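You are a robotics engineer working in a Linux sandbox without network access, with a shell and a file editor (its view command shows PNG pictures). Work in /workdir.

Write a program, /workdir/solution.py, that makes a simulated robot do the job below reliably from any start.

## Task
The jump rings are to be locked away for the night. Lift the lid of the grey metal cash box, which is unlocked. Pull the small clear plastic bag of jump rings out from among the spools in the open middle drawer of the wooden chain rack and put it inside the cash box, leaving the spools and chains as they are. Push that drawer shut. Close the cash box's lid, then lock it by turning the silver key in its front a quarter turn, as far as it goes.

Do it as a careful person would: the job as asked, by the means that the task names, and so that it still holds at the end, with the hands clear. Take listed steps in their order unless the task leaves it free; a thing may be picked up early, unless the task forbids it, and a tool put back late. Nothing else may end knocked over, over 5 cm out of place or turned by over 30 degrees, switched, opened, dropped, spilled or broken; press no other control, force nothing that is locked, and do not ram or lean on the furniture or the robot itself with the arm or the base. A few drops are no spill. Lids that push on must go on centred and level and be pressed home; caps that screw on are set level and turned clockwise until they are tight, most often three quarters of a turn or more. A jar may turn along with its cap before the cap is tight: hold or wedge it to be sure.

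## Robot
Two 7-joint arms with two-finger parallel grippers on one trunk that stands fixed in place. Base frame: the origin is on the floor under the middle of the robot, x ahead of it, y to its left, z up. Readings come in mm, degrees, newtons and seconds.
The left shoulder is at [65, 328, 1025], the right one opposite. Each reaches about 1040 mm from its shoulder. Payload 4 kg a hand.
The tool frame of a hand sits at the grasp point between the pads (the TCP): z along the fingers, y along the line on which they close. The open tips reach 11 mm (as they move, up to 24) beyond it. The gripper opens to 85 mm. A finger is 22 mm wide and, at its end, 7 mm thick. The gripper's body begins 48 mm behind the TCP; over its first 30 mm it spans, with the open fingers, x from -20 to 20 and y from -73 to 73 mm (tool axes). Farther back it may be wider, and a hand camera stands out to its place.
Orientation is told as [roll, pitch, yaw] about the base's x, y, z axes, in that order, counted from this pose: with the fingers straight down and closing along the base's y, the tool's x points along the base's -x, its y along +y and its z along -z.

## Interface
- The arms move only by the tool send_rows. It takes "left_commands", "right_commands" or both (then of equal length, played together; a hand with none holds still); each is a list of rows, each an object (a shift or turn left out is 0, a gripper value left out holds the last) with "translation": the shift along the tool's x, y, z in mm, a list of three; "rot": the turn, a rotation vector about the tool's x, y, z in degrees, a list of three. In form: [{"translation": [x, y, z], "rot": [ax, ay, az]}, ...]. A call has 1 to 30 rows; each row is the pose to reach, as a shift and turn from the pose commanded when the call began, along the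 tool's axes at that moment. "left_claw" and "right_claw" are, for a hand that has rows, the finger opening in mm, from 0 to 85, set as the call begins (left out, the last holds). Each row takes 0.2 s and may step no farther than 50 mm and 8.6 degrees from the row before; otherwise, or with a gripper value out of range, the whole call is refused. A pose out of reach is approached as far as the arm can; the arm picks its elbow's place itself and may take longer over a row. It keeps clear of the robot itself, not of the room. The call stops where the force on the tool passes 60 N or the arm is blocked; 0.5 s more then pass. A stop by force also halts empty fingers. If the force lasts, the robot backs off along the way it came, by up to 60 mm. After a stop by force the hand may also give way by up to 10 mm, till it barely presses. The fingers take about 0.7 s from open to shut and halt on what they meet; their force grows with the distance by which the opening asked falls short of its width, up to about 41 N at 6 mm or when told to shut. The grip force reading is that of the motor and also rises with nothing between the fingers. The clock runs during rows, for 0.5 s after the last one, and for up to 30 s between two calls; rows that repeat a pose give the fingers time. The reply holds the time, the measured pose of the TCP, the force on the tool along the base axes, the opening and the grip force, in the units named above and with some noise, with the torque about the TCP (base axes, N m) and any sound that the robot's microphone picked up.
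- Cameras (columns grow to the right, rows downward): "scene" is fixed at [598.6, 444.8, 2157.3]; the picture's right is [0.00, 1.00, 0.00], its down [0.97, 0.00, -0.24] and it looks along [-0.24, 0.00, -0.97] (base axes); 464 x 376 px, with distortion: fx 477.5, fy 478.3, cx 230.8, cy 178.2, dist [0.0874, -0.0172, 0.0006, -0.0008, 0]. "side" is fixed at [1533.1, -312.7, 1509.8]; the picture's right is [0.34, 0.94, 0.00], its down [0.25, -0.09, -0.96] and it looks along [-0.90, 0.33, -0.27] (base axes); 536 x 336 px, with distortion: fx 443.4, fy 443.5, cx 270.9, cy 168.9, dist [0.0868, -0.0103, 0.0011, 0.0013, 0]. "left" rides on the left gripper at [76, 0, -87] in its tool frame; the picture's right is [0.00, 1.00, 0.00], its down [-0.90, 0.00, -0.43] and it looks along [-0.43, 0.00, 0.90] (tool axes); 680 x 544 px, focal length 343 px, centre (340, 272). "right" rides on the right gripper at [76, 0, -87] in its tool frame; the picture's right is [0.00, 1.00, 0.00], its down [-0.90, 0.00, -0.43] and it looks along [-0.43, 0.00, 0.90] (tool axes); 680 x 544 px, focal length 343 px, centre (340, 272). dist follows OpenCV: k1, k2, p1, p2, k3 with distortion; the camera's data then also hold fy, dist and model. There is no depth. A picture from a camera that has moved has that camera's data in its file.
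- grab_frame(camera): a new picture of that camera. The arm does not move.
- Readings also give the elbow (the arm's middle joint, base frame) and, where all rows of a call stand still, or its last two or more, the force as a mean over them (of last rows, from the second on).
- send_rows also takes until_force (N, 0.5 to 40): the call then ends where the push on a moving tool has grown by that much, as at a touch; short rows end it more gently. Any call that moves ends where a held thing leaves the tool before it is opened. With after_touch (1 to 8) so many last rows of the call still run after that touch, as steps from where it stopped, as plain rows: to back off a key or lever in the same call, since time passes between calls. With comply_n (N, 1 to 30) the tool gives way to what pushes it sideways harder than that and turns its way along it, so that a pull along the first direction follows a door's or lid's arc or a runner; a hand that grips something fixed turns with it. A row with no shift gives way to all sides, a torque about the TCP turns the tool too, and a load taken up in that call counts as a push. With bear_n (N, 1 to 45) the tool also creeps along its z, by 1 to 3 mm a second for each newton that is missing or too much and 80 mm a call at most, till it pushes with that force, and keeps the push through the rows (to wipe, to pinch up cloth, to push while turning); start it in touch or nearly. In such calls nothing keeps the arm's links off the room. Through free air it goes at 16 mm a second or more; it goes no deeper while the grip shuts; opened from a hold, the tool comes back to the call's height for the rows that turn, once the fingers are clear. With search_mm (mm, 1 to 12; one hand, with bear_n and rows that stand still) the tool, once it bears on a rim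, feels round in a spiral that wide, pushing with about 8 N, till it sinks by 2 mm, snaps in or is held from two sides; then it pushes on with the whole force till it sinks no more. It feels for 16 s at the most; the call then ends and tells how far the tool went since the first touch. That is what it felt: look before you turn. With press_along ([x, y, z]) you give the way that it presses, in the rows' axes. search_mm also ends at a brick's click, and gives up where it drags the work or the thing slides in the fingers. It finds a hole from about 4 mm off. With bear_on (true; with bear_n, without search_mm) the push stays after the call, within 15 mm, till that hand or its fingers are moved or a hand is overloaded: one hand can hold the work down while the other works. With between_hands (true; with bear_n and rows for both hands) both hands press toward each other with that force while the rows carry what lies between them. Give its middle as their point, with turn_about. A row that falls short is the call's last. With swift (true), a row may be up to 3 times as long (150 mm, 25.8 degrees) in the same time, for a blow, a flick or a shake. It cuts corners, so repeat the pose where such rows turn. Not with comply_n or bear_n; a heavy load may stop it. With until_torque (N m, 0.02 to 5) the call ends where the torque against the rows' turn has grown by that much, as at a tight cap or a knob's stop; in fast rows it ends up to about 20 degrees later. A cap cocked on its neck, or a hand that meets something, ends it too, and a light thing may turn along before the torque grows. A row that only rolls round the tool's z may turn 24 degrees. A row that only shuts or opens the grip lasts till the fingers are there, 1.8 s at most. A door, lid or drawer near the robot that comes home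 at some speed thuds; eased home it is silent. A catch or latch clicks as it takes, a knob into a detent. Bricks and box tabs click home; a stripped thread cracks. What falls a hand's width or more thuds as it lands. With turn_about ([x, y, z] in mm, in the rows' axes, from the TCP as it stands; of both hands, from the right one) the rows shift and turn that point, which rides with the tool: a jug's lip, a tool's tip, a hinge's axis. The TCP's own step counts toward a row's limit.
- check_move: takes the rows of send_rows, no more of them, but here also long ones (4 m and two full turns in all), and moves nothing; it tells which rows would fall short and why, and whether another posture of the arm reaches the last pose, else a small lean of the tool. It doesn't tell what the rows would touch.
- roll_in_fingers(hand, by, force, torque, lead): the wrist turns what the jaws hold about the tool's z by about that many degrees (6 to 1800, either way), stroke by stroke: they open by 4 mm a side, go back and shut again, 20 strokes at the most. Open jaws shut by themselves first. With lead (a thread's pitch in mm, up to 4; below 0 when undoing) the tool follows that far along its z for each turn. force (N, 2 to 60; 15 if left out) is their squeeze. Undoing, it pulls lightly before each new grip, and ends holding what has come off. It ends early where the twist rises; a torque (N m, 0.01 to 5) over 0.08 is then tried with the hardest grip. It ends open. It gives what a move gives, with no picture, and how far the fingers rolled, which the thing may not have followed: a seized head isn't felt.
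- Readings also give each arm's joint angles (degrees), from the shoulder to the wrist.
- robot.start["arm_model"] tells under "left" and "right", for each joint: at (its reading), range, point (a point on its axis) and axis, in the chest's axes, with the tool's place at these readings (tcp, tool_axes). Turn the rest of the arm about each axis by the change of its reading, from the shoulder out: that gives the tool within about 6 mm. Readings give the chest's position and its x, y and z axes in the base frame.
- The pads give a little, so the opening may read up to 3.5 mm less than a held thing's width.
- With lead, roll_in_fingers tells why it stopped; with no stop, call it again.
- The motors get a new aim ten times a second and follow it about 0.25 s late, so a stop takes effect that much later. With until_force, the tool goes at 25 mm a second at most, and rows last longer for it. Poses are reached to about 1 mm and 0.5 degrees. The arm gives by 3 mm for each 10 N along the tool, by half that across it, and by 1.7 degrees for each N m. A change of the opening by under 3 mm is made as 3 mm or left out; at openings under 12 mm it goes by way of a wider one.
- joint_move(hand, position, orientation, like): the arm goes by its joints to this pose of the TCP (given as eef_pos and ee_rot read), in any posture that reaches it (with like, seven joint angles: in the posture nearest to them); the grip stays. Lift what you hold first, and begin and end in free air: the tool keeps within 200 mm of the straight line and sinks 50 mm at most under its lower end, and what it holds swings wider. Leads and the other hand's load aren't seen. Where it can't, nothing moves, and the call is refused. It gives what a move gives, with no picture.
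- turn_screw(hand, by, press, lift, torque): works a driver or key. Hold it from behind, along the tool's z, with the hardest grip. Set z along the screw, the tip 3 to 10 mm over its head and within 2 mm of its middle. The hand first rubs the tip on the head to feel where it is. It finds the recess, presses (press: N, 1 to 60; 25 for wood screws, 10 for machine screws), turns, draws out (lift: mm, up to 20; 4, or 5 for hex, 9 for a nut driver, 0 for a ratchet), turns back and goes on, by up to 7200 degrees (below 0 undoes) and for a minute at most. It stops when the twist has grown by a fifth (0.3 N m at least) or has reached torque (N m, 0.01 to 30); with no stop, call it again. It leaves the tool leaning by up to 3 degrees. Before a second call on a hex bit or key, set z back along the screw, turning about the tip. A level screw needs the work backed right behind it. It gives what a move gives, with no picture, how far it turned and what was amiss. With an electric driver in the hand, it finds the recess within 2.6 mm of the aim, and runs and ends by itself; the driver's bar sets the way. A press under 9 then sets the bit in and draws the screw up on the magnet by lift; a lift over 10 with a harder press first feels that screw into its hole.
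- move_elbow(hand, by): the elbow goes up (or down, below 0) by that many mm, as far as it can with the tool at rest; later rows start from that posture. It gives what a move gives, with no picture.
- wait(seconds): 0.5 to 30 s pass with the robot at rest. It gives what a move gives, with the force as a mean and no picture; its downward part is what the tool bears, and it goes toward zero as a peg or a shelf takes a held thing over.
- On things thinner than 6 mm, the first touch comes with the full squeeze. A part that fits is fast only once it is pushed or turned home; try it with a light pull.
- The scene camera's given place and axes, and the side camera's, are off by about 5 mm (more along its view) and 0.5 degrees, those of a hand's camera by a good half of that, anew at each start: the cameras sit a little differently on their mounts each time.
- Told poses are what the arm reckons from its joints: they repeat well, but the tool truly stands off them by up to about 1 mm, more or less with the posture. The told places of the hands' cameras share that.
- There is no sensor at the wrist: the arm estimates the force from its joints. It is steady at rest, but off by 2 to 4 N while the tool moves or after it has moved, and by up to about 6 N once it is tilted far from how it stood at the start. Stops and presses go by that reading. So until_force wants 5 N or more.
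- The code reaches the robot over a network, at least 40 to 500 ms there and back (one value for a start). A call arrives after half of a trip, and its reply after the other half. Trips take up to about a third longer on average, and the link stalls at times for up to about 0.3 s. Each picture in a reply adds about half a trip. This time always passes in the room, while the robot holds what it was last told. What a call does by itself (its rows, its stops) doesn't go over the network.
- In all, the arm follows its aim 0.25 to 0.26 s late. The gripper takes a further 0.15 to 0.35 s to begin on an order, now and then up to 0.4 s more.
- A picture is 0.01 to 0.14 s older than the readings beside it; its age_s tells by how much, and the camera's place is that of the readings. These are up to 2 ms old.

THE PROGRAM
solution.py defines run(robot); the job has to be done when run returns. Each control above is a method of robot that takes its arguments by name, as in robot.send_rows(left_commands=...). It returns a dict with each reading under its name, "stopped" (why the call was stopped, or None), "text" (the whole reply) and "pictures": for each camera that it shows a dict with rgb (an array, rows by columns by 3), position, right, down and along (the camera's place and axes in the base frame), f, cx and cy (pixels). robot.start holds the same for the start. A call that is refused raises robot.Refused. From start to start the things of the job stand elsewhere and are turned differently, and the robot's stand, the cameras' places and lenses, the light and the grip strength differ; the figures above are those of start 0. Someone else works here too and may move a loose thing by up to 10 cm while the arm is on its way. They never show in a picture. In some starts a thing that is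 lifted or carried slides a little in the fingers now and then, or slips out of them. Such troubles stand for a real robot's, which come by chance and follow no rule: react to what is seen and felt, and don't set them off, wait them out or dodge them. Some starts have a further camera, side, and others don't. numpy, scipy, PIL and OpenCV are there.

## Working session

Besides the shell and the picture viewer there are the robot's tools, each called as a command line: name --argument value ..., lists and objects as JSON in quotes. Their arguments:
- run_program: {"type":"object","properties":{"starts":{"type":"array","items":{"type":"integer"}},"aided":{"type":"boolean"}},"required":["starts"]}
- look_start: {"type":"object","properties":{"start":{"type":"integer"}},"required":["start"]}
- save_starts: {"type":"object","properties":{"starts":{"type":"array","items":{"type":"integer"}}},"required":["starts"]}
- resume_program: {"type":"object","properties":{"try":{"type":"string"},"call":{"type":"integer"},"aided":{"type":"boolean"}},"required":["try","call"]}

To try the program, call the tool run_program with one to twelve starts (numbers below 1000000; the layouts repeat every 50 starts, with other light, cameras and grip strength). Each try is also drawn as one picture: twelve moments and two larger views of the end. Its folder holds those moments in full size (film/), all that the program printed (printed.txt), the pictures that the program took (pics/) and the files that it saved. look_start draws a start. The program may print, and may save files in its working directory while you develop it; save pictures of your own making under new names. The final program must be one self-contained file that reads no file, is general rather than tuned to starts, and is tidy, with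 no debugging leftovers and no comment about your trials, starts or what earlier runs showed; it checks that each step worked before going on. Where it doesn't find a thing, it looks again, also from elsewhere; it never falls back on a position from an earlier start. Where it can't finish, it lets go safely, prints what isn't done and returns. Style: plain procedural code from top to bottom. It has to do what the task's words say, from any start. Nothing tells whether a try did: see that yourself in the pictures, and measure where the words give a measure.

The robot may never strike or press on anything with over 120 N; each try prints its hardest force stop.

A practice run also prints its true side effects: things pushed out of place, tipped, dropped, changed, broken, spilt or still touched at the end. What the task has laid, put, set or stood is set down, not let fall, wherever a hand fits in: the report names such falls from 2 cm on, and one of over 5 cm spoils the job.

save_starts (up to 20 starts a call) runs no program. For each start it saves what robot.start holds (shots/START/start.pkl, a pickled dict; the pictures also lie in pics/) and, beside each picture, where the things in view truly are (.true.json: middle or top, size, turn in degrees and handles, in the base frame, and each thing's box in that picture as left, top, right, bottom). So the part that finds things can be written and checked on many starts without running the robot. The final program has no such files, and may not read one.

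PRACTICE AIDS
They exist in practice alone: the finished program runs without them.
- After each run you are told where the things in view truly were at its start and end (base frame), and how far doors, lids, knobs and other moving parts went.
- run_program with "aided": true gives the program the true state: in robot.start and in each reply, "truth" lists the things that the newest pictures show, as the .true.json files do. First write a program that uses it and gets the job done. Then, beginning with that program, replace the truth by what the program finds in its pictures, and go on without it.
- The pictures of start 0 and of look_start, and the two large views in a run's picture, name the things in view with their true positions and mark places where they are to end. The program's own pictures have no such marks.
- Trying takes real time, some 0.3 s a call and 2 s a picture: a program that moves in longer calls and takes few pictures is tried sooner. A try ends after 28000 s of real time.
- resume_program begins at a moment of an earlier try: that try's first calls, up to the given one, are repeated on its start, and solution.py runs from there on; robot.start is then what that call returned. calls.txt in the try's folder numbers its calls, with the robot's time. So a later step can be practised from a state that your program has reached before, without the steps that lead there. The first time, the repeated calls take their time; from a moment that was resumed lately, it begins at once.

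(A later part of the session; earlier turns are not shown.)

run_program --starts '[46,12,47,22,14,39]' --aided true

```text
start 46: the program ran to its end; ended at 228 s after 101 calls; force stops 0; side effects: none; picture: runs/008_start46/film.png
truly, at the start (base frame, mm): cash box lid middle [487.0, 424.0, 1016.0], turned to -0.0 degrees (shut 0.0, open 105.0); small bag of jump rings middle [78.0, 714.0, 1111.0], turned 76.0 degrees; middle chain drawer middle [79.0, 658.0, 1106.0], slid to 125.0 (shut 0.0, open 125.0); cash box key middle [427.0, 357.0, 969.0], turned to 90.0 degrees (shut 0.0, open 90.0); cash box middle [486.0, 426.0, 966.0], turned -39.0 degrees; garnet bead chain spool middle [188.0, 583.0, 1102.0], turned -45.0 degrees; pink bead chain spool middle [200.0, 620.0, 1102.0], turned -45.0 degrees; tagged empty spool middle [174.0, 643.0, 1102.0], turned -45.0 degrees; rose gold heart chain spool middle [300.0, 695.0, 1226.0], turned -45.0 degrees; red enamel chain spool middle [137.0, 635.0, 1109.0], turned -45.0 degrees; spare gold rope chain spool middle [728.0, 332.0, 962.0], turned -45.0 degrees; empty spool middle [150.0, 668.0, 1102.0], turned -45.0 degrees; welding stylus middle [730.0, 243.0, 948.0], turned -45.0 degrees; chunky paperclip chain middle [207.0, 698.0, 1248.0]; silver disc chain spool middle [186.0, 687.0, 976.0], turned -45.0 degrees; long oval chain middle [191.0, 713.0, 1245.0]
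truly, at the end (base frame, mm): cash box lid middle [486.0, 420.0, 1016.0], turned to -0.0 degrees (shut 0.0, open 105.0); small bag of jump rings middle [528.0, 393.0, 943.0], turned 21.0 degrees; middle chain drawer middle [168.0, 746.0, 1106.0], slid to 0.0 (shut 0.0, open 125.0); cash box key middle [427.0, 352.0, 974.0], turned to -0.0 degrees (shut 0.0, open 90.0); chunky paperclip chain middle [207.0, 698.0, 1248.0]; rose gold heart chain spool middle [300.0, 695.0, 1226.0], turned -45.0 degrees; long oval chain middle [191.0, 713.0, 1245.0]
truly, parts that move: cash box lid turns from 0 (shut) to 105 (open) degrees: -0 at the start, -0 to 105 on the way, -0 at the end; middle chain drawer slides from 0 (shut) to 125 (open) mm: 125 at the start, -0 to 125 on the way, 0 at the end; cash box key turns from 0 (shut) to 90 (open) degrees: 90 at the start, -0 to 90 on the way, -0 at the end; top chain drawer slides from 0 (shut) to 125 (open) mm: 0 at the start, 0 to 0 on the way, 0 at the end
 657.2  45.    0. ] bag [527.0, 394.0, 943.0] 21.0 90 [943.0, 944.0]
 81 s l t187 [411.2 333.5 985.3] F [-1.6  3.3  3.5] w 33.9 q [ 23   4  -2 124  39  51 -99]  dq 0 
 82 s l t188 [410.7 334.  985.7] F [-3.8  5.   3.3] w 21.9 q [  23    4   -2  124   39   51 -100]  dq 0 
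 83 s l t192 [419.6 325.2 980.9] F [-2.9  2.   3. ] w 21.9 q [ 33  32   4  98  35  87 -82]  dq 6 
   LOOK 27_left_boxturned key 48.1 box [432.  356.   50.5  -0. ] rack [ 79.2 657.2  45.    0. ] bag [527.0, 392.0, 943.0] 21.0 90 [943.0, 944.0]
 85 s l t195 [419.3 325.7 981.7] F [-2.1  2.1  2.2] w 29.7 q [ 33  32   4  98  35  87 -82]  dq 0 
 86 s l t197 [ 403.7  250.2 1093.9] F [-1.   1.5  2.9] w 29.7 q [ 40  15   1  91  30  94 -87]  dq 0 
PLAN <lambda> right (30,) [ 65.  37. -19.  55.  37.  69. -32.]
 87 j l t203 [ 229.9  328.3 1464.2] F [-0.1  3.5  2.9] w 29.7 q [-24 -34   7  65 -22  98  18]  dq 24 
 88 j r t208 [ 350.3  297.1 1095.9] F [1.9 0.  0.9] w 85.2 q [ 66  37 -18  54  36  69 -32]  dq 2 
 89 s r t210 [ 350.7  296.8 1096.4] F [1.9 0.1 0.8] w 30.3 q [ 66  37 -18  54  36  69 -32]  dq 0 
   LOOK 28_right_boxkeyhover key 48.1 box [432.  357.   50.4  -0. ] rack [ 79.2 657.2  45.    0. ] bag [527.0, 392.0, 943.0] 21.0 90 [943.0, 944.0]
 91 s r t211 [ 387.7  329.4 1015.5] F [ 2.7 -0.7  3. ] w 30.3 q [ 71  48 -11  50  44  68 -34]  dq 1 
   LOOK 29_right_boxkey key 48.1 box [432.  357.   50.4  -0. ] rack [ 79.2 657.2  45.    0. ] bag [527.0, 392.0, 943.0] 21.0 90 [943.0, 944.0]
 93 s r t213 [408.9 336.2 978.6] F [0.7 0.7 0.8] w 30.3 q [ 70  52 -11  50  44  64 -33]  dq 1 
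 94 s r t215 [408.5 336.3 980.1] F [1.4 0.  1.9] w 2.7 q [ 70  52 -11  50  44  64 -33]  dq 0 
 95 s r t218 [413.  334.2 980.9] F [-2.3 -0.1 -2.5] w 3.6 q [ 54  46 -23  59  30  50 -30]  dq 1 
   LOOK 30_right_boxturned key -0.0 box [433.  358.   50.4  -0. ] rack [ 79.2 657.2  45.    0. ] bag [528.0, 393.0, 943.0] 21.0 90 [943.0, 944.0]
 97 s r t220 [413.3 334.4 982.4] F [0.1 0.7 0.8] w 20.1 q [ 53  46 -24  60  29  48 -30]  dq 1 
 98 s r t221 [ 371.5  279.4 1098.6] F [1.9 0.  0.4] w 20.1 q [ 52  34 -27  61  28  61 -29]  dq 1 
PLAN <lambda> right (0, 45) [ 68.  23.  -1.  66.  18.  48. -25.]
 99 j r t224 [ 373.4  286.6 1193.6] F [ 2.5  1.7 -0.4] w 20.1 q [ 68  23  -1  66  18  48 -25]  dq 0 
   LOOK 31_right_boxover key -0.0 box [433.  358.   50.3  -0. ] rack [ 79.2 657.2  45.    0. ] bag [528.0, 393.0, 943.0] 21.0 90 [943.0, 944.0]
101 j r t228 [ 228.6 -328.8 1464. ] F [1.3 0.4 1. ] w 20.1 q [  0 -35   0  65   0  95   0]  dq 0

start 12: the program ran to its end; ended at 227 s after 99 calls; force stops 0; side effects: none; picture: runs/008_start12/film.png
truly, at the start (base frame, mm): cash box lid middle [664.0, -269.0, 1016.0], turned to -0.0 degrees (shut 0.0, open 105.0); small bag of jump rings middle [962.0, 98.0, 1111.0], turned -14.0 degrees; middle chain drawer middle [905.0, 98.0, 1106.0], slid to 125.0 (shut 0.0, open 125.0); cash box key middle [597.0, -209.0, 969.0], turned to 90.0 degrees (shut 0.0, open 90.0); welding stylus middle [490.0, -554.0, 948.0], turned -135.0 degrees; spare gold rope chain spool middle [580.0, -552.0, 962.0], turned -135.0 degrees; cash box middle [665.0, -268.0, 966.0], turned -128.0 degrees; copper earth plate middle [388.0, -657.0, 946.0], turned -135.0 degrees; gold bangle middle [276.0, -728.0, 943.0], turned -135.0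 degrees
truly, at the end (base frame, mm): cash box lid middle [638.0, -246.0, 1016.0], turned to -0.0 degrees (shut 0.0, open 105.0); small bag of jump rings middle [614.0, -283.0, 943.0], turned -54.0 degrees; middle chain drawer middle [993.0, 9.0, 1106.0], slid to 0.0 (shut 0.0, open 125.0); cash box key middle [579.0, -178.0, 974.0], turned to -0.0 degrees (shut 0.0, open 90.0)
truly, parts that move: cash box lid turns from 0 (shut) to 105 (open) degrees: -0 at the start, -0 to 105 on the way, -0 at the end; middle chain drawer slides from 0 (shut) to 125 (open) mm: 125 at the start, -0 to 125 on the way, 0 at the end; cash box key turns from 0 (shut) to 90 (open) degrees: 90 at the start, -0 to 90 on the way, -0 at the end; top chain drawer slides from 0 (shut) to 125 (open) mm: 0 at the start, 0 to 0 on the way, 0 at the end; bottom chain drawer slides from 0 (shut) to 125 (open) mm: 0 at the start, 0 to 0 on the way, 0 at the end
_left_boxkey key 90.0 box [ 584.  -185.   -47.7   -0. ] rack [904.2  97.8 -45.    0. ] bag [614.0, -283.0, 943.0] -54.0 90 [943.0, 944.0]
 80 s l t196 [ 562.7 -160.5  984.8] F [ 0.1 -0.2 -0.3] w 34.1 q [ 33  38 -18  73  15  40  -6]  dq 1 
 81 s l t197 [ 562.5 -160.7  984.8] F [-0.4 -0.4 -0.4] w 22.1 q [ 33  38 -18  73  15  40  -6]  dq 0 
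 82 s l t200 [ 555.6 -167.9  981.3] F [2.3 2.3 0. ] w 22.1 q [ 69  44  12  75  50  48 -33]  dq 0 
   LOOK 27_left_boxturned key 47.7 box [ 585.  -185.   -47.7   -0. ] rack [904.2  97.8 -45.    0. ] bag [615.0, -282.0, 943.0] -54.0 90 [943.0, 944.0]
 84 s l t202 [ 554.7 -168.7  981.5] F [ 0.4  1.  -0.8] w 30.5 q [ 69  44  12  75  51  48 -33]  dq 0 
 85 s l t204 [ 482.1 -143.6 1092.5] F [ 0.7  1.3 -1.1] w 30.5 q [ 60  26   0  76  30  55 -19]  dq 0 
PLAN <lambda> left (30,) [ 34.  26.  -0.  72. -20.  56.  18.]
 86 j l t208 [ 538.3  -96.6 1096.2] F [ 0.5  0.3 -0.5] w 30.5 q [ 33  26  -1  71 -19  56  18]  dq 1 
 87 s l t209 [ 538.3  -96.6 1096.3] F [ 0.6  0.3 -0.5] w 30.5 q [ 33  26  -1  71 -19  56  18]  dq 0 
   LOOK 28_left_boxkeyhover key 47.7 box [ 585.  -185.   -47.7   -0. ] rack [904.2  97.8 -45.    0. ] bag [615.0, -282.0, 943.0] -54.0 90 [943.0, 944.0]
 89 s l t211 [ 563.7 -135.8 1014.3] F [-0.5  1.  -0.6] w 30.5 q [ 27  37  -8  71 -30  50  25]  dq 1 
   LOOK 29_left_boxkey key 47.7 box [ 585.  -185.   -47.7   -0. ] rack [904.2  97.8 -45.    0. ] bag [615.0, -282.0, 943.0] -54.0 90 [943.0, 944.0]
 91 s l t213 [ 568.4 -160.1  980.1] F [0.1 0.8 0.1] w 30.5 q [ 29  42  -8  70 -29  47  25]  dq 0 
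 92 s l t214 [ 568.3 -160.4  980.2] F [ 0.9  1.2 -0.4] w 2.9 q [ 29  41  -7  70 -29  47  24]  dq 0 
 93 s l t218 [ 565.2 -162.8  982. ] F [ 0.1  3.5 -5.8] w 3.1 q [ 49  37   9  73 -10  40  11]  dq 2 
   LOOK 30_left_boxturned key -0.0 box [ 585.  -184.   -47.9   -0. ] rack [904.2  97.8 -45.    0. ] bag [614.0, -282.0, 944.0] -54.0 90 [943.0, 944.0]
 95 s l t220 [ 565.2 -163.2  981. ] F [ 0.2  1.6 -1.3] w 19.9 q [ 48  37   8  73 -10  40  11]  dq 0 
 96 s l t221 [ 513.3 -117.1 1100.4] F [ 0.2  1.8 -2.1] w 19.9 q [52 24 12 74 -5 53  8]  dq 2 
PLAN <lambda> left (0, 45) [41. 15. -0. 78. -6. 42.  9.]
 97 j l t223 [ 522.5 -115.4 1193.3] F [ 0.9  1.5 -1.1] w 19.9 q [41 15 -1 78 -6 42  8]  dq 1 
   LOOK 31_left_boxover key -0.0 box [ 585.  -185.   -47.9   -0. ] rack [904.2  97.8 -45.    0. ] bag [614.0, -283.0, 943.0] -54.0 90 [943.0, 944.0]
 99 j l t227 [ 228.7  328.8 1464.5] F [0.1 1.  0. ] w 19.9 q [-24 -34   7  65 -22  99  18]  dq 24

start 47: the program ran to its end; ended at 205 s after 97 calls; force stops 0; side effects: none; picture: runs/008_start47/film.png
truly, at the start (base frame, mm): cash box lid middle [831.0, -143.0, 1016.0], turned to -0.0 degrees (shut 0.0, open 105.0); small bag of jump rings middle [760.0, 300.0, 1111.0], turned 31.0 degrees; middle chain drawer middle [721.0, 259.0, 1106.0], slid to 125.0 (shut 0.0, open 125.0); cash box key middle [741.0, -140.0, 969.0], turned to 90.0 degrees (shut 0.0, open 90.0); gold rolo chain spool middle [745.0, 307.0, 1102.0], turned -90.0 degrees; gold cable chain spool middle [746.0, 341.0, 1102.0], turned -90.0 degrees; green enamel chain spool middle [746.0, 271.0, 1102.0], turned -90.0 degrees; gold bar chain spool middle [744.0, 410.0, 1102.0], turned -90.0 degrees; gold ring chain spool middle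 [750.0, 373.0, 1102.0], turned -90.0 degrees; red enamel chain spool middle [746.0, 202.0, 1109.0], turned -90.0 degrees; gold wheat chain spool middle [778.0, 325.0, 1102.0], turned -90.0 degrees; short empty spool middle [777.0, 357.0, 1093.0], turned -90.0 degrees; fine gold chain spool middle [775.0, 391.0, 1104.0], turned -90.0 degrees; gold figaro chain spool middle [776.0, 290.0, 1102.0], turned -90.0 degrees; gold curb chain spool middle [774.0, 421.0, 1104.0], turned -90.0 degrees; gold paperclip chain spool middle [779.0, 254.0, 1102.0], turned -90.0 degrees
truly, at the end (base frame, mm): cash box lid middle [786.0, -137.0, 1016.0], turned to -0.0 degrees (shut 0.0, open 105.0); small bag of jump rings middle [797.0, -132.0, 943.0], turned 12.0 degrees; cash box top [794.0, -136.0, 943.0], turned -96.0 degrees; middle chain drawer middle [846.0, 259.0, 1106.0], slid to 0.0 (shut 0.0, open 125.0); cash box key middle [697.0, -126.0, 974.0], turned to 0.0 degrees (shut 0.0, open 90.0)
truly, parts that move: cash box lid turns from 0 (shut) to 105 (open) degrees: -0 at the start, -0 to 105 on the way, -0 at the end; middle chain drawer slides from 0 (shut) to 125 (open) mm: 125 at the start, -0 to 125 on the way, 0 at the end; cash box key turns from 0 (shut) to 90 (open) degrees: 90 at the start, -0 to 90 on the way, 0 at the end; top chain drawer slides from 0 (shut) to 125 (open) mm: 0 at the start, 0 to 0 on the way, 0 at the end
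boxkey key 90.0 box [ 703.  -125.    -6.4   -0. ] rack [721. 259.  -0.   0.] bag [795.0, -130.0, 943.0] 12.0 90 [943.0, 944.0]
 78 s r t173 [ 667.3 -121.8  983.3] F [-1.3 -1.4  0.6] w 33.6 q [ 44  30  22  96  31  23 -60]  dq 0 
 79 s r t175 [ 667.1 -120.2  983.8] F [-0.6  0.6  0. ] w 22.0 q [ 45  30  22  96  31  24 -60]  dq 0 
 80 s r t178 [ 666.9 -130.9  979.7] F [-4.9  0.4  0.7] w 22.0 q [ -6  30 -23 113  26 -17 -60]  dq 0 
   LOOK 27_right_boxturned key 48.1 box [ 704.  -127.    -5.8   -0. ] rack [721. 259.  -0.   0.] bag [796.0, -132.0, 943.0] 12.0 90 [943.0, 944.0]
 82 s r t180 [ 668.  -131.1  979.3] F [-3.4  0.1  1. ] w 29.6 q [ -7  30 -23 113  27 -17 -60]  dq 1 
 83 s r t182 [ 573.8 -151.4 1077.4] F [-1.3 -0.3  1.2] w 29.6 q [  1   8 -23 112  29  18 -62]  dq 1 
PLAN <lambda> right (30,) [ 37.  27.   0.  70.  30.  69. -47.]
 84 j r t186 [ 609.7  -93.  1097.1] F [-1.   2.   0.8] w 29.6 q [ 37  27   0  70  30  69 -47]  dq 0 
 85 s r t186 [ 609.6  -93.  1097.1] F [-1.   2.   0.9] w 29.6 q [ 37  27   0  70  30  69 -48]  dq 0 
   LOOK 28_right_boxkeyhover key 47.6 box [ 704.  -127.    -5.8   -0. ] rack [721. 259.  -0.   0.] bag [796.0, -132.0, 943.0] 12.0 90 [943.0, 944.0]
 87 s r t188 [ 655.6 -104.1 1012.6] F [-0.2 -1.   1.5] w 29.6 q [ 39  39   4  68  36  67 -48]  dq 0 
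   LOOK 29_right_boxkey key 47.6 box [ 704.  -127.    -5.8   -0. ] rack [721. 259.  -0.   0.] bag [796.0, -132.0, 943.0] 12.0 90 [943.0, 944.0]
 89 s r t190 [ 674.3 -120.   981.6] F [-1.1 -1.3  1.6] w 29.6 q [ 37  41   4  69  36  62 -49]  dq 0 
 90 s r t192 [ 673.9 -119.7  980.5] F [-1.2 -1.7  0.8] w 2.9 q [ 37  41   4  70  36  62 -49]  dq 0 
 91 s r t196 [ 674.9 -124.7  981.6] F [ 0.7 -0.4 -3.2] w 3.6 q [ 22  32  -4  83  23  40 -46]  dq 1 
   LOOK 30_right_boxturned key -0.0 box [ 705.  -127.    -5.9   -0. ] rack [721. 259.  -0.   0.] bag [797.0, -132.0, 944.0] 12.0 90 [943.0, 944.0]
 93 s r t197 [ 675.  -124.5  983.5] F [-0.5 -2.4  1.4] w 19.9 q [ 22  32  -4  83  23  40 -46]  dq 1 
 94 s r t199 [ 606.1 -120.3 1098.2] F [-2.   0.1 -1.4] w 19.9 q [ 25  19  -6  81  21  56 -44]  dq 1 
PLAN <lambda> right (0, 45) [ 35.  13.   0.  81.  35.  54. -53.]
 95 j r t201 [ 612.6 -116.7 1193.4] F [-1.6 -0.8 -0.8] w 19.9 q [ 33  13  -2  81  36  55 -54]  dq 3 
   LOOK 31_right_boxover key 0.0 box [ 705.  -127.    -5.9   -0. ] rack [721. 259.  -0.   0.] bag [797.0, -132.0, 943.0] 12.0 90 [943.0, 944.0]
 97 j r t205 [ 228.4 -328.7 1464.1] F [-1.3 -1.9 -1.1] w 19.9 q [ 34 -33 -10  65  31 102 -25]  dq 34

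start 22: the program ran to its end; ended at 190 s after 98 calls; force stops 0; side effects: none; picture: runs/008_start22/film.png
truly, at the start (base frame, mm): cash box lid middle [602.0, -209.0, 1016.0], turned to -0.0 degrees (shut 0.0, open 105.0); small bag of jump rings middle [560.0, 300.0, 1111.0], turned 31.0 degrees; middle chain drawer middle [521.0, 259.0, 1106.0], slid to 125.0 (shut 0.0, open 125.0); cash box key middle [513.0, -201.0, 969.0], turned to 90.0 degrees (shut 0.0, open 90.0); gold cable chain middle [480.0, 333.0, 1126.0]; gold ring chain middle [480.0, 354.0, 1125.0]; gold wheat chain middle [480.0, 315.0, 1127.0]; gold bar chain middle [479.0, 373.0, 1124.0]; gold rolo chain middle [479.0, 293.0, 1124.0]; fine gold chain middle [479.0, 394.0, 1124.0]; gold figaro chain middle [480.0, 273.0, 1125.0]; left looped gold chain middle [482.0, 318.0, 1062.0]; double gold curb chain middle [480.0, 414.0, 1128.0]; green enamel chain middle [480.0, 254.0, 1126.0]; rainbow enamel chain middle [480.0, 215.0, 1127.0]; gold cable chain spool middle [546.0, 341.0, 1102.0], turned -90.0 degrees
truly, at the end (base frame, mm): cash box lid middle [602.0, -209.0, 1016.0], turned to -0.0 degrees (shut 0.0, open 105.0); small bag of jump rings middle [610.0, -247.0, 943.0], turned 0.0 degrees; cash box top [609.0, -207.0, 943.0], turned -92.0 degrees; middle chain drawer middle [646.0, 259.0, 1106.0], slid to 0.0 (shut 0.0, open 125.0); cash box key middle [512.0, -203.0, 974.0], turned to -0.0 degrees (shut 0.0, open 90.0)
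truly, parts that move: cash box lid turns from 0 (shut) to 105 (open) degrees: -0 at the start, -0 to 105 on the way, -0 at the end; middle chain drawer slides from 0 (shut) to 125 (open) mm: 125 at the start, -0 to 125 on the way, 0 at the end; cash box key turns from 0 (shut) to 90 (open) degrees: 90 at the start, -0 to 90 on the way, -0 at the end; top chain drawer slides from 0 (shut) to 125 (open) mm: 0 at the start, 0 to 0 on the way, 0 at the end; weld energy dial turns from 0 (shut) to 90 (open) degrees: 0 at the start, 0 to 0 on the way, 0 at the end
ht_boxkey key 90.0 box [ 520.  -205.    -2.3   -0. ] rack [521. 259.  -0.   0.] bag [610.0, -248.0, 943.0] 0.0 90 [943.0, 944.0]
 79 s r t159 [ 487.8 -203.5  985.3] F [-0.9  1.4  1.9] w 34.0 q [ 24   7  -2 120  30  30 -51]  dq 0 
 80 s r t160 [ 487.6 -203.4  985.6] F [-1.2  1.   2.3] w 22.0 q [ 24   7  -2 120  30  30 -51]  dq 0 
 81 s r t164 [ 487.7 -213.8  981.3] F [-2.2  0.3  2. ] w 22.0 q [-44  16 -37 132 -84  31  70]  dq 15 
   LOOK 27_right_boxturned key 47.7 box [ 521.  -204.    -2.2   -0. ] rack [521. 259.  -0.   0.] bag [610.0, -247.0, 943.0] 0.0 90 [943.0, 944.0]
 83 s r t165 [ 488.5 -214.1  982. ] F [-0.9 -0.1  2.1] w 29.5 q [-44  16 -37 132 -83  31  69]  dq 1 
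 84 s r t166 [ 418.1 -248.7 1092.9] F [-1.   0.6  1.5] w 29.5 q [-46 -17 -30 120 -42  54  26]  dq 4 
PLAN <lambda> right (30,) [ 45.  -0.   1. 106.  32.  64. -56.]
 85 j r t171 [ 424.3 -175.6 1096.2] F [-1.2  1.5  1. ] w 29.5 q [ 29   0 -15 106  32  64 -56]  dq 16 
 86 s r t172 [ 424.3 -175.9 1096.4] F [-1.1  1.6  1. ] w 29.5 q [ 29   0 -15 106  32  64 -56]  dq 0 
   LOOK 28_right_boxkeyhover key 47.7 box [ 521.  -204.    -2.2   -0. ] rack [521. 259.  -0.   0.] bag [610.0, -247.0, 943.0] 0.0 90 [943.0, 944.0]
 88 s r t174 [ 471.9 -183.7 1013.3] F [-1.9  1.1  0.4] w 29.5 q [ 32  14 -14 109  47  60 -67]  dq 1 
   LOOK 29_right_boxkey key 47.7 box [ 521.  -204.    -2.2   -0. ] rack [521. 259.  -0.   0.] bag [610.0, -247.0, 943.0] 0.0 90 [943.0, 944.0]
 90 s r t175 [ 491.7 -199.3  981.4] F [-1.9  1.4  1.3] w 29.5 q [ 30  18 -12 111  51  54 -70]  dq 0 
 91 s r t177 [ 491.6 -198.8  981.2] F [-1.7  2.4  1.2] w 2.8 q [ 31  18 -12 111  51  55 -70]  dq 0 
 92 s r t180 [ 491.1 -203.6  982.2] F [-1.8  3.   0.4] w 3.6 q [ 12   8 -13 120  30  27 -51]  dq 2 
   LOOK 30_right_boxturned key -0.0 box [ 521.  -204.    -2.2   -0. ] rack [521. 259.  -0.   0.] bag [610.0, -247.0, 943.0] 0.0 90 [943.0, 944.0]
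 94 s r t182 [ 491.1 -204.   982.3] F [-0.9  1.2  0.2] w 20.0 q [ 11   8 -13 121  28  26 -49]  dq 2 
 95 s r t183 [ 423.3 -203.5 1099.7] F [-0.8  1.2  0.4] w 20.0 q [ 11  -9 -17 112  14  50 -37]  dq 1 
PLAN <lambda> right (0, 45) [ 39. -15.  -3. 108.  35.  56. -55.]
 96 j r t185 [ 428.5 -200.2 1193.8] F [-1.8  0.8  0.7] w 20.0 q [ 36 -15  -4 108  34  56 -54]  dq 2 
   LOOK 31_right_boxover key -0.0 box [ 521.  -204.    -2.2   -0. ] rack [521. 259.  -0.   0.] bag [610.0, -247.0, 943.0] 0.0 90 [943.0, 944.0]
 98 j r t190 [ 229.3 -328.5 1464.3] F [-2.5  0.8  1.3] w 20.0 q [-24 -34   7  65 -22  99  18]  dq 24

start 14: the program ran to its end; ended at 204 s after 100 calls; force stops 0; side effects: none; picture: runs/008_start14/film.png
truly, at the start (base frame, mm): cash box lid middle [644.0, -288.0, 1016.0], turned to -0.0 degrees (shut 0.0, open 105.0); small bag of jump rings middle [560.0, 200.0, 1111.0], turned 31.0 degrees; middle chain drawer middle [521.0, 159.0, 1106.0], slid to 125.0 (shut 0.0, open 125.0); cash box key middle [555.0, -274.0, 969.0], turned to 90.0 degrees (shut 0.0, open 90.0); double gold curb chain middle [480.0, 314.0, 1128.0]; fine gold chain middle [479.0, 294.0, 1124.0]; gold bar chain middle [479.0, 273.0, 1124.0]; gold ring chain middle [480.0, 254.0, 1125.0]; gold bar chain spool middle [544.0, 310.0, 1102.0], turned -90.0 degrees; gold ring chain spool middle [550.0, 273.0, 1102.0], turned -90.0 degrees; gold figaro chain middle [480.0, 173.0, 1125.0]; gold cable chain spool middle [546.0, 241.0, 1102.0], turned -90.0 degrees; gold curb chain spool middle [574.0, 321.0, 1104.0], turned -90.0 degrees; fine gold chain spool middle [575.0, 291.0, 1104.0], turned -90.0 degrees; gold rolo chain spool middle [545.0, 207.0,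 1102.0], turned -90.0 degrees; short empty spool middle [577.0, 257.0, 1093.0], turned -90.0 degrees
truly, at the end (base frame, mm): cash box lid middle [634.0, -283.0, 1016.0], turned to -0.0 degrees (shut 0.0, open 105.0); small bag of jump rings middle [646.0, -235.0, 943.0], turned 29.0 degrees; cash box top [642.0, -282.0, 943.0], turned -93.0 degrees; middle chain drawer middle [646.0, 159.0, 1106.0], slid to 0.0 (shut 0.0, open 125.0); cash box key middle [544.0, -276.0, 974.0], turned to -0.0 degrees (shut 0.0, open 90.0)
truly, parts that move: cash box lid turns from 0 (shut) to 105 (open) degrees: -0 at the start, -0 to 105 on the way, -0 at the end; middle chain drawer slides from 0 (shut) to 125 (open) mm: 125 at the start, -0 to 125 on the way, 0 at the end; cash box key turns from 0 (shut) to 90 (open) degrees: 90 at the start, -0 to 90 on the way, -0 at the end; top chain drawer slides from 0 (shut) to 125 (open) mm: 0 at the start, 0 to 0 on the way, 0 at the end
ght_boxkey key 90.0 box [ 553. -277.   -4.   -0.] rack [521. 159.  -0.   0.] bag [646.0, -236.0, 943.0] 29.0 90 [943.0, 944.0]
 81 s r t173 [ 520.8 -275.1  985.2] F [ 0.2 -2.7  1.2] w 34.4 q [ 13   8   1 118  18  25 -30]  dq 0 
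 82 s r t175 [ 520.8 -274.9  985.2] F [ 0.3 -2.2  1.4] w 22.0 q [ 13   8   1 118  18  25 -31]  dq 0 
 83 s r t178 [ 520.6 -284.9  981.6] F [-1.4  0.3  0.9] w 22.0 q [-46  20 -29 124 -71  38  63]  dq 3 
   LOOK 27_right_boxturned key 48.7 box [ 553.  -277.    -3.4   -0. ] rack [521. 159.  -0.   0.] bag [646.0, -235.0, 943.0] 29.0 90 [943.0, 944.0]
 85 s r t180 [ 520.6 -285.   981.6] F [-0.8  0.3  0.6] w 29.6 q [-46  20 -28 124 -70  38  62]  dq 1 
 86 s r t181 [ 449.7 -317.8 1093.6] F [ 0.1 -1.7 -0.9] w 29.6 q [-47  -9 -24 116 -39  53  31]  dq 1 
PLAN <lambda> right (30,) [ 30.  -2.   0. 108.  30.  57. -43.]
 87 j r t186 [ 457.3 -246.5 1096.2] F [-0.6 -2.1 -2.1] w 29.6 q [ 22  -2  -8 108  29  57 -42]  dq 8 
 88 s r t187 [ 457.2 -246.8 1096.6] F [-0.5 -2.  -2.1] w 29.6 q [ 22  -2  -8 108  29  57 -42]  dq 0 
   LOOK 28_right_boxkeyhover key 48.5 box [ 553.  -277.    -3.4   -0. ] rack [521. 159.  -0.   0.] bag [646.0, -235.0, 943.0] 29.0 90 [943.0, 944.0]
 90 s r t188 [ 503.9 -256.4 1013.2] F [-0.4 -2.2  1.3] w 29.6 q [ 25  12  -8 112  48  52 -59]  dq 0 
   LOOK 29_right_boxkey key 48.5 box [ 553.  -277.    -3.4   -0. ] rack [521. 159.  -0.   0.] bag [646.0, -235.0, 943.0] 29.0 90 [943.0, 944.0]
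 92 s r t190 [ 523.4 -271.4  981.6] F [ 0.1 -1.9  0.9] w 29.6 q [ 23  16  -6 114  52  46 -62]  dq 0 
 93 s r t192 [ 523.2 -270.8  981.8] F [ 0.6 -2.   1.2] w 2.8 q [ 23  16  -6 114  52  46 -62]  dq 0 
 94 s r t195 [ 523.1 -275.9  982.6] F [ 0.9  0.6 -0.5] w 3.6 q [ -2   9 -13 118  17  24 -28]  dq 1 
   LOOK 30_right_boxturned key -0.0 box [ 553.  -277.    -3.4   -0. ] rack [521. 159.  -0.   0.] bag [646.0, -235.0, 943.0] 29.0 90 [943.0, 944.0]
 96 s r t197 [ 523.2 -276.3  981.5] F [ 0.6 -2.6 -1.3] w 20.0 q [ -4   9 -14 118  14  23 -25]  dq 3 
 97 s r t199 [ 455.  -273.5 1099.2] F [ 1.  -1.7 -2.3] w 20.0 q [ -4  -8 -15 111   6  47 -18]  dq 2 
PLAN <lambda> right (0, 45) [ 16. -16.  -3. 109.  21.  46. -32.]
 98 j r t200 [ 460.2 -271.  1193.2] F [ 0.  -2.4 -1.3] w 20.0 q [ 15 -16  -4 109  21  46 -32]  dq 1 
   LOOK 31_right_boxover key -0.0 box [ 553.  -277.    -3.4   -0. ] rack [521. 159.  -0.   0.] bag [646.0, -235.0, 943.0] 29.0 90 [943.0, 944.0]
100 j r t204 [ 229.  -328.9 1464.5] F [ 1.7 -3.4  0. ] w 20.0 q [  0 -35   0  65   0  95   0]  dq 0

start 39: the program ran to its end; ended at 263 s after 99 calls; force stops 0; side effects: none; picture: runs/008_start39/film.png
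truly, at the start (base frame, mm): cash box lid middle [563.0, -371.0, 1016.0], turned to -0.0 degrees (shut 0.0, open 105.0); small bag of jump rings middle [891.0, 28.0, 1111.0], turned -14.0 degrees; middle chain drawer middle [834.0, 27.0, 1106.0], slid to 125.0 (shut 0.0, open 125.0); cash box key middle [514.0, -296.0, 969.0], turned to 90.0 degrees (shut 0.0, open 90.0); cash box middle [565.0, -371.0, 966.0], turned -143.0 degrees; welding stylus middle [419.0, -624.0, 948.0], turned -135.0 degrees; spare gold rope chain spool middle [509.0, -622.0, 962.0], turned -135.0 degrees; copper earth plate middle [317.0, -728.0, 946.0], turned -135.0 degrees
truly, at the end (base frame, mm): cash box lid middle [548.0, -357.0, 1016.0], turned to -0.0 degrees (shut 0.0, open 105.0); small bag of jump rings middle [981.0, -61.0, 1111.0], turned -14.0 degrees; middle chain drawer middle [923.0, -62.0, 1106.0], slid to 0.0 (shut 0.0, open 125.0); cash box key middle [500.0, -281.0, 974.0], turned to -0.0 degrees (shut 0.0, open 90.0)
truly, parts that move: cash box lid turns from 0 (shut) to 105 (open) degrees: -0 at the start, -0 to 105 on the way, -0 at the end; middle chain drawer slides from 0 (shut) to 125 (open) mm: 125 at the start, -0 to 125 on the way, 0 at the end; cash box key turns from 0 (shut) to 90 (open) degrees: 90 at the start, -0 to 90 on the way, -0 at the end; welder power key slides from 0 (shut) to 2 (open) mm: -0 at the start, -0 to -0 on the way, -0 at the end
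_left_boxkey key 90.0 box [ 504.  -288.   -56.4   -0. ] rack [834.2  26.8 -45.    0. ] bag [981.0, -61.0, 1111.0] -14.0 0 [1080.0, 1143.0]
 80 s l t228 [ 486.4 -261.2  985.9] F [-1.8 -1.7 -0.2] w 34.1 q [ 43  42 -21  66  19  45  -9]  dq 1 
 81 s l t230 [ 486.6 -261.   986.1] F [-1.6  0.4  1.4] w 22.0 q [ 43  42 -21  66  19  44  -9]  dq 0 
 82 s l t234 [ 477.4 -267.7  981.7] F [ 0.5 -0.3  2.8] w 22.0 q [ 76  48   7  67  52  54 -32]  dq 0 
   LOOK 27_left_boxturned key 47.9 box [ 504.  -288.   -56.2   -0. ] rack [834.2  26.8 -45.    0. ] bag [981.0, -61.0, 1111.0] -14.0 0 [1080.0, 1143.0]
 84 s l t236 [ 477.4 -267.4  980.1] F [ 0.7 -3.2 -0.5] w 30.4 q [ 75  47   7  67  51  53 -31]  dq 0 
 85 s l t238 [ 408.5 -232.3 1093.5] F [-1.1 -1.4 -0.4] w 30.4 q [ 66  30  -5  69  32  59 -19]  dq 0 
PLAN <lambda> left (30,) [ 45.  29.   0.  67. -18.  57.  15.]
 86 j l t242 [ 470.2 -193.7 1096.6] F [-0.5  0.5 -0.6] w 30.4 q [ 44  30  -1  66 -17  57  14]  dq 1 
 87 s l t243 [ 470.1 -193.7 1096.7] F [-0.5  0.5 -0.9] w 30.4 q [ 44  29  -1  66 -17  57  14]  dq 0 
   LOOK 28_left_boxkeyhover key 48.1 box [ 504.  -288.   -56.2   -0. ] rack [834.2  26.8 -45.    0. ] bag [981.0, -61.0, 1111.0] -14.0 0 [1080.0, 1143.0]
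 89 s l t245 [ 491.6 -236.6 1012.9] F [-1.   0.   0.2] w 30.4 q [ 38  40  -8  66 -27  51  20]  dq 1 
   LOOK 29_left_boxkey key 48.1 box [ 504.  -288.   -56.2   -0. ] rack [834.2  26.8 -45.    0. ] bag [981.0, -61.0, 1111.0] -14.0 0 [1080.0, 1143.0]
 91 s l t248 [ 489.9 -261.   981.6] F [ 0.7 -0.1 -0.5] w 30.4 q [ 40  44  -8  64 -27  48  20]  dq 0 
 92 s l t249 [ 490.8 -260.3  981.2] F [ 1.1  0.  -0.1] w 2.9 q [ 40  44  -8  64 -27  48  20]  dq 0 
 93 s l t253 [ 486.6 -263.2  982.5] F [ 0.9 -2.1 -0.5] w 3.5 q [59 41  9 67 -8 43  7]  dq 1 
   LOOK 30_left_boxturned key -0.0 box [ 504.  -288.   -56.2   -0. ] rack [834.2  26.8 -45.    0. ] bag [981.0, -61.0, 1111.0] -14.0 0 [1080.0, 1143.0]
 95 s l t255 [ 486.5 -264.2  983.3] F [-0.3 -2.3 -0.4] w 20.0 q [60 41  9 66 -7 43  6]  dq 1 
 96 s l t257 [ 446.8 -208.3 1097.6] F [-0.6 -1.  -0.4] w 20.0 q [60 28  9 68 -5 54  6]  dq 1 
PLAN <lambda> left (0, 45) [53. 19.  0. 73. -3. 43.  5.]
 97 j l t259 [ 452.6 -210.9 1193.2] F [ 0.7 -2.2 -0.7] w 20.0 q [52 19 -1 73 -3 43  5]  dq 1 
   LOOK 31_left_boxover key -0.0 box [ 504.  -289.   -56.2   -0. ] rack [834.2  26.8 -45.    0. ] bag [981.0, -61.0, 1111.0] -14.0 0 [1080.0, 1143.0]
 99 j l t263 [ 229.1  328.3 1464.6] F [ 0.4 -1.  -2.7] w 20.0 q [  0 -35   0  65   0  95   0]  dq 0
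```

```bash
cd /workdir; f(){ cut -c1-250 runs/008_start$1/printed.txt | sed 's/rack \[[^]]*\]//' | sed -n "/$2/,/$3/p"; }; echo 47; f 47 'PLAN lift' boxover | cut -c1-150;  f 47 'boxrim' boxdown| cut -c1-150; echo 12;  f 12 'PLAN pinch' 'PLAN lay'; f 12 'boxrim' boxdown| cut -c1-150; echo 39; f 39 'PLAN pinch' 'PLAN lay'; grep LOOK runs/008_start39/printed.txt | sed 's/rack \[.*//' | sed -n '5,7p;19,25p';  grep LOOK runs/008_start14/printed.txt | sed 's/rack \[.*//' | sed -n '5,7p;19,25p'
```

```text
47
PLAN lift_path right (62,) [  21.   18.    6.   92.   26.   23. -125.]
 11 j r t31 [ 706.4 -203.9 1117.7] F [-1.3  0.3  0. ] w 85.1 q [  23   18    9   92   23   23 -122]  dq 3 
 12 s r t32 [ 729.6 -202.3 1029.6] F [-1.2 -0.2  0.8] w 50.4 q [  29   27   18   98   26    8 -129]  dq 1 
   LOOK 06_right_boxlip key 90.0 box [ 750.  -143.     0.6   -0. ]  bag [760.0, 300.0, 1111.0] 31.0 3 [1080.0, 1143.0]
 14 s r t34 [ 748.2 -203.6 1021. ] F [-0.7 -0.8  0.9] w 50.4 q [  25   29   15   94   25   10 -128]  dq 1 
 15 s r t41 [ 914.1 -201.  1199.3] F [-2.  -1.3  0. ] w 50.0 q [  12   42    0   46   19   32 -112]  dq 1 
 16 s r t43 [ 812.2 -202.3 1214.4] F [-0.4 -0.9 -0.9] w 50.0 q [  18   26    5   72   26   23 -122]  dq 2 
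PLAN <lambda> right (0, 45) [ 26.  15.   0.  79.  24.  47. -35.]
 17 j r t49 [ 657.2 -144.  1193.7] F [-1.  -1.7  0.4] w 50.4 q [ 26  15   0  78  24  47 -35]  dq 1 
   LOOK 07_right_boxover key 90.0 box [ 750.  -143.     0.6  105. ]  bag [760.0, 300.0, 1111.0] 31.0 3 [1080.0, 1143.0]
   LOOK 20_right_boxrim key 90.0 box [ 733.  -136.     1.7  105. ]  bag [825.0, -129.0, 943.0] 20.0 90 [943.0, 944.0]
 60 s r t136 [ 943.8 -190.3 1164.3] F [-1.4  2.1  0.2] w 34.4 q [ 16  50  16  34  -5  39 -99]  dq 0 
 61 s r t138 [ 944.  -190.1 1167.2] F [1.7 1.2 2.7] w 16.0 q [ 16  50  16  34  -5  39 -99]  dq 0 
 62 s r t142 [ 823.5 -192.2 1152.5] F [-2.4 -1.   4.7] w 16.0 q [  38   44   36  100  -14  -54 -105]  dq 1 
   LOOK 21_right_boxpinched key 90.0 box [ 733.  -136.     1.7   64.7]  bag [825.0, -129.0, 943.0] 20.0 90 [943.0, 944.0]
 64 s r t144 [ 823.1 -192.2 1152.3] F [-1.9 -1.5 -0.3] w 23.6 q [  38   44   36  101  -14  -54 -104]  dq 0 
 65 s r t146 [ 823.9 -192.3 1152.3] F [-1.5 -1.9  0. ] w 29.6 q [  38   44   36  100  -14  -54 -104]  dq 0 
 66 s r t147 [ 823.4 -192.3 1152.1] F [-1.9 -1.3  0.2] w 44.1 q [  38   44   36  100  -14  -54 -104]  dq 0 
   LOOK 22_right_boxrest key 90.0 box [ 733.  -136.     1.7   58.4]  bag [825.0, -129.0, 943.0] 20.0 90 [943.0, 944.0]
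 68 s r t154 [ 758.2 -195.5 1092.6] F [-2.9  1.8  0.6] w 44.1 q [  35   26   28   90   -5   12 -100]  dq 7 
   LOOK 23_right_boxhalf key 90.0 box [ 704.  -126.    -5.8   34.1]  bag [796.0, -130.0, 943.0] 12.0 90 [943.0, 944.0]
 70 s r t161 [ 692.2 -185.5 1020.1] F [-0.2  0.   0.6] w 44.1 q [  54   30   46  103   -3    9 -114]  dq 1 
   LOOK 24_right_boxdown key 90.0 box [ 703.  -125.    -6.4   -0. ]  bag [795.0, -130.0, 943.0] 12.0 90 [943.0, 944.0]
12
PLAN pinch_path left (58, 18, 8, 8) [14. 39. -0. 48.  2. 26.  6.]
 23 j l t73 [ 896.6  113.3 1246.8] F [ 1.7  2.1 -0.5] w 85.2 q [15 39  2 48 -1 27  7]  dq 2 
 24 s l t75 [ 896.7  113.4 1246.8] F [ 1.6  2.1 -0.6] w 22.3 q [15 39  2 48 -1 27  7]  dq 0 
   LOOK 09_left_rackhover key 90.0 box [ 601.  -217.   -38.5  105. ]  bag [962.0, 98.0, 1111.0] -14.0 3 [1080.0, 1143.0]
 26 s l t77 [ 951.   100.1 1180.1] F [ 0.2  1.7 -2. ] w 22.3 q [14 59  2 13 -2 50  8]  dq 1 
   LOOK 10_left_racknear key 90.0 box [ 601.  -217.   -38.5  105. ]  bag [962.0, 98.0, 1111.0] -14.0 3 [1080.0, 1143.0]
 28 s l t79 [ 964.2   97.  1156.9] F [0.6 1.7 1.5] w 22.3 q [15 63  2  8 -2 51  7]  dq 2 
   LOOK 11_left_rackat key 90.0 box [ 601.  -217.   -38.5  105. ]  bag [962.0, 98.0, 1111.0] -14.0 3 [1080.0, 1143.0]
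 30 s l t80 [ 963.4   95.1 1156.7] F [-0.9  0.2  0.6] w 1.7 q [15 63  2  8 -2 52  8]  dq 0 
 31 s l t83 [ 963.5   96.8 1207.9] F [-0.5 -0.9 -1.6] w 1.7 q [15 53  2 27 -1 33  7]  dq 1 
 32 s l t85 [ 896.5  114.3 1283. ] F [0.5 1.7 0.9] w 0.7 q [15 40  1 40  0 33  8]  dq 1 
   LOOK 12_left_racklifted key 90.0 box [ 601.  -217.   -38.5  105. ]  bag [902.0, 119.0, 1238.0] -19.0 12 [1204.0, 1272.0]
PLAN lay_path left (30, -45, 30, (95, -45)) [ 38.  43.  -1.  46. -23.  43. -33.]
   LOOK 20_right_boxrim key 90.0 box [ 601.  -217.   -38.4  105. ]  bag [648.0, -309.0, 943.0] -45.0 90 [943.0, 944.0]
 61 s r t151 [ 726.9 -393.3 1163.6] F [-6.3  1.9  1.7] w 34.3 q [ -1  26 -23  87 -97 -57  -9]  dq 0 
 62 s r t152 [ 727.2 -393.6 1167.1] F [-1.7  0.9  4.1] w 15.1 q [ -1  26 -23  87 -96 -56  -9]  dq 0 
 63 s r t156 [ 632.1 -318.6 1151.1] F [-8.4  1.7  9.2] w 15.1 q [  20   40  -14  117  -61 -103  -63]  dq 1 
   LOOK 21_right_boxpinched key 90.0 box [ 601.  -217.   -38.5   64.7]  bag [647.0, -309.0, 943.0] -45.0 90 [943.0, 944.0]
 65 s r t158 [ 631.8 -318.4 1150.6] F [-7.6  2.   2.1] w 22.8 q [  20   40  -14  117  -61 -103  -63]  dq 0 
 66 s r t159 [ 631.6 -318.2 1150.8] F [-7.7  2.5  2.4] w 29.5 q [  20   40  -14  117  -61 -103  -63]  dq 0 
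 67 s r t160 [ 631.7 -319.  1150.7] F [-7.4  2.5  2.2] w 43.7 q [  20   40  -14  117  -61 -103  -63]  dq 0 
   LOOK 22_right_boxrest key 90.0 box [ 601.  -217.   -38.5   59.2]  bag [647.0, -309.0, 943.0] -45.0 90 [943.0, 944.0]
 69 s r t167 [ 582.2 -277.6 1093. ] F [-4.5  3.4  1.5] w 43.7 q [  10   18  -30  104 -109  -67  -20]  dq 1 
   LOOK 23_right_boxhalf key 90.0 box [ 584.  -187.   -47.    35.6]  bag [615.0, -284.0, 943.0] -54.0 90 [943.0, 944.0]
 71 s r t174 [ 535.9 -223.4 1020.3] F [-4.1  0.6  0.2] w 43.9 q [  20   27  -31  103 -114  -77  -36]  dq 1 ['heard: thud']
   LOOK 24_right_boxdown key 90.0 box [ 584.  -185.   -47.7    0. ]  bag [614.0, -283.0, 943.0] -54.0 90 [943.0, 944.0]
39
PLAN pinch_path left (50, 10, 10, 0) [ 24.  34.   1.  49.  12.  38. -15.]
 23 j l t85 [ 821.5   45.  1246.3] F [ 1.6 -1.9 -0.6] w 85.1 q [ 24  34   2  49  11  38 -14]  dq 1 
 24 s l t87 [ 821.1   44.9 1246.6] F [ 1.8 -2.2 -2. ] w 22.4 q [ 24  34   2  50  11  38 -14]  dq 0 
   LOOK 09_left_rackhover key 90.0 box [ 516.  -305.   -53.2  105. ]  bag [891.0, 28.0, 1111.0] -14.0 3 [1080.0, 1143.0]
 26 s l t89 [ 875.2   32.1 1181.3] F [ 1.3 -3.  -3.5] w 22.4 q [22 53  0 18  7 60 -9]  dq 0 
   LOOK 10_left_racknear key 90.0 box [ 516.  -305.   -53.2  105. ]  bag [891.0, 28.0, 1111.0] -14.0 3 [1080.0, 1143.0]
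 28 s l t92 [ 889.4   28.3 1156.4] F [-0.6 -0.8 -1.8] w 22.4 q [22 56  0 17  7 58 -9]  dq 1 
   LOOK 11_left_rackat key 90.0 box [ 516.  -305.   -53.2  105. ]  bag [891.0, 28.0, 1111.0] -14.0 3 [1080.0, 1143.0]
 30 s l t95 [ 889.4   28.2 1156.5] F [-0.8 -0.5 -1.3] w 0.9 q [22 56  0 17  7 58 -9]  dq 0 
 31 s l t96 [ 888.8   28.9 1178.4] F [-0.2  0.2 -1.9] w 0.0 q [ 22  51   1  25   8  50 -10]  dq 8 ['stopped in row 4 (left hand): the held thing left the tool; the commanded pose is now the measured one']
 32 s l t99 [ 821.6   45.1 1281.5] F [ 2.1 -2.8 -0.6] w 0.0 q [ 24  36   2  41  10  45 -12]  dq 0 
   LOOK 12_left_racklifted key 90.0 box [ 516.  -305.   -53.2  105. ]  bag [892.0, 27.0, 1111.0] -14.0 0 [1080.0, 1143.0]
PLAN lay_path left (-60, 45, 30, (95, -45)) [57. 39.  0. 52. -7. 37. 72.]
   LOOK 05_left_boxover key 90.0 box [ 516.  -305.   -53.6   -0. ] 
   LOOK 06_right_boxlip key 90.0 box [ 516.  -305.   -53.6   -0. ] 
   LOOK 07_right_boxover key 90.0 box [ 516.  -305.   -53.2  105. ] 
   LOOK 19_left_boxover key 90.0 box [ 505. -289.  -56.  105.] 
   LOOK 20_right_boxrim key 90.0 box [ 505. -289.  -56.  105.] 
   LOOK 21_right_boxpinched key 90.0 box [ 505.  -289.   -56.    64.4] 
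   LOOK 22_right_boxrest key 90.0 box [ 505.  -289.   -56.    58.8] 
   LOOK 23_right_boxhalf key 90.0 box [ 504.  -288.   -56.2   27. ] 
   LOOK 24_right_boxdown key 90.0 box [ 504.  -288.   -56.4   -0. ] 
   LOOK 25_left_boxkeyhover key 90.0 box [ 504.  -288.   -56.4   -0. ] 
   LOOK 05_right_boxover key 90.0 box [ 563.  -279.    -5.7   -0. ] 
   LOOK 06_right_boxlip key 90.0 box [ 563.  -279.    -5.7   -0. ] 
   LOOK 07_right_boxover key 90.0 box [ 564.  -279.    -5.8  105. ] 
   LOOK 19_left_boxover key 90.0 box [ 554. -277.   -4.  105.] 
   LOOK 20_right_boxrim key 90.0 box [ 554. -277.   -4.  105.] 
   LOOK 21_right_boxpinched key 90.0 box [ 554. -277.   -4.   64.] 
   LOOK 22_right_boxrest key 90.0 box [ 554.  -277.    -4.    55.8] 
   LOOK 23_right_boxhalf key 90.0 box [ 553.  -277.    -4.    26.7] 
   LOOK 24_right_boxdown key 90.0 box [ 553. -277.   -4.   -0.] 
   LOOK 25_right_boxkeyhover key 90.0 box [ 553. -277.   -4.   -0.] 
```

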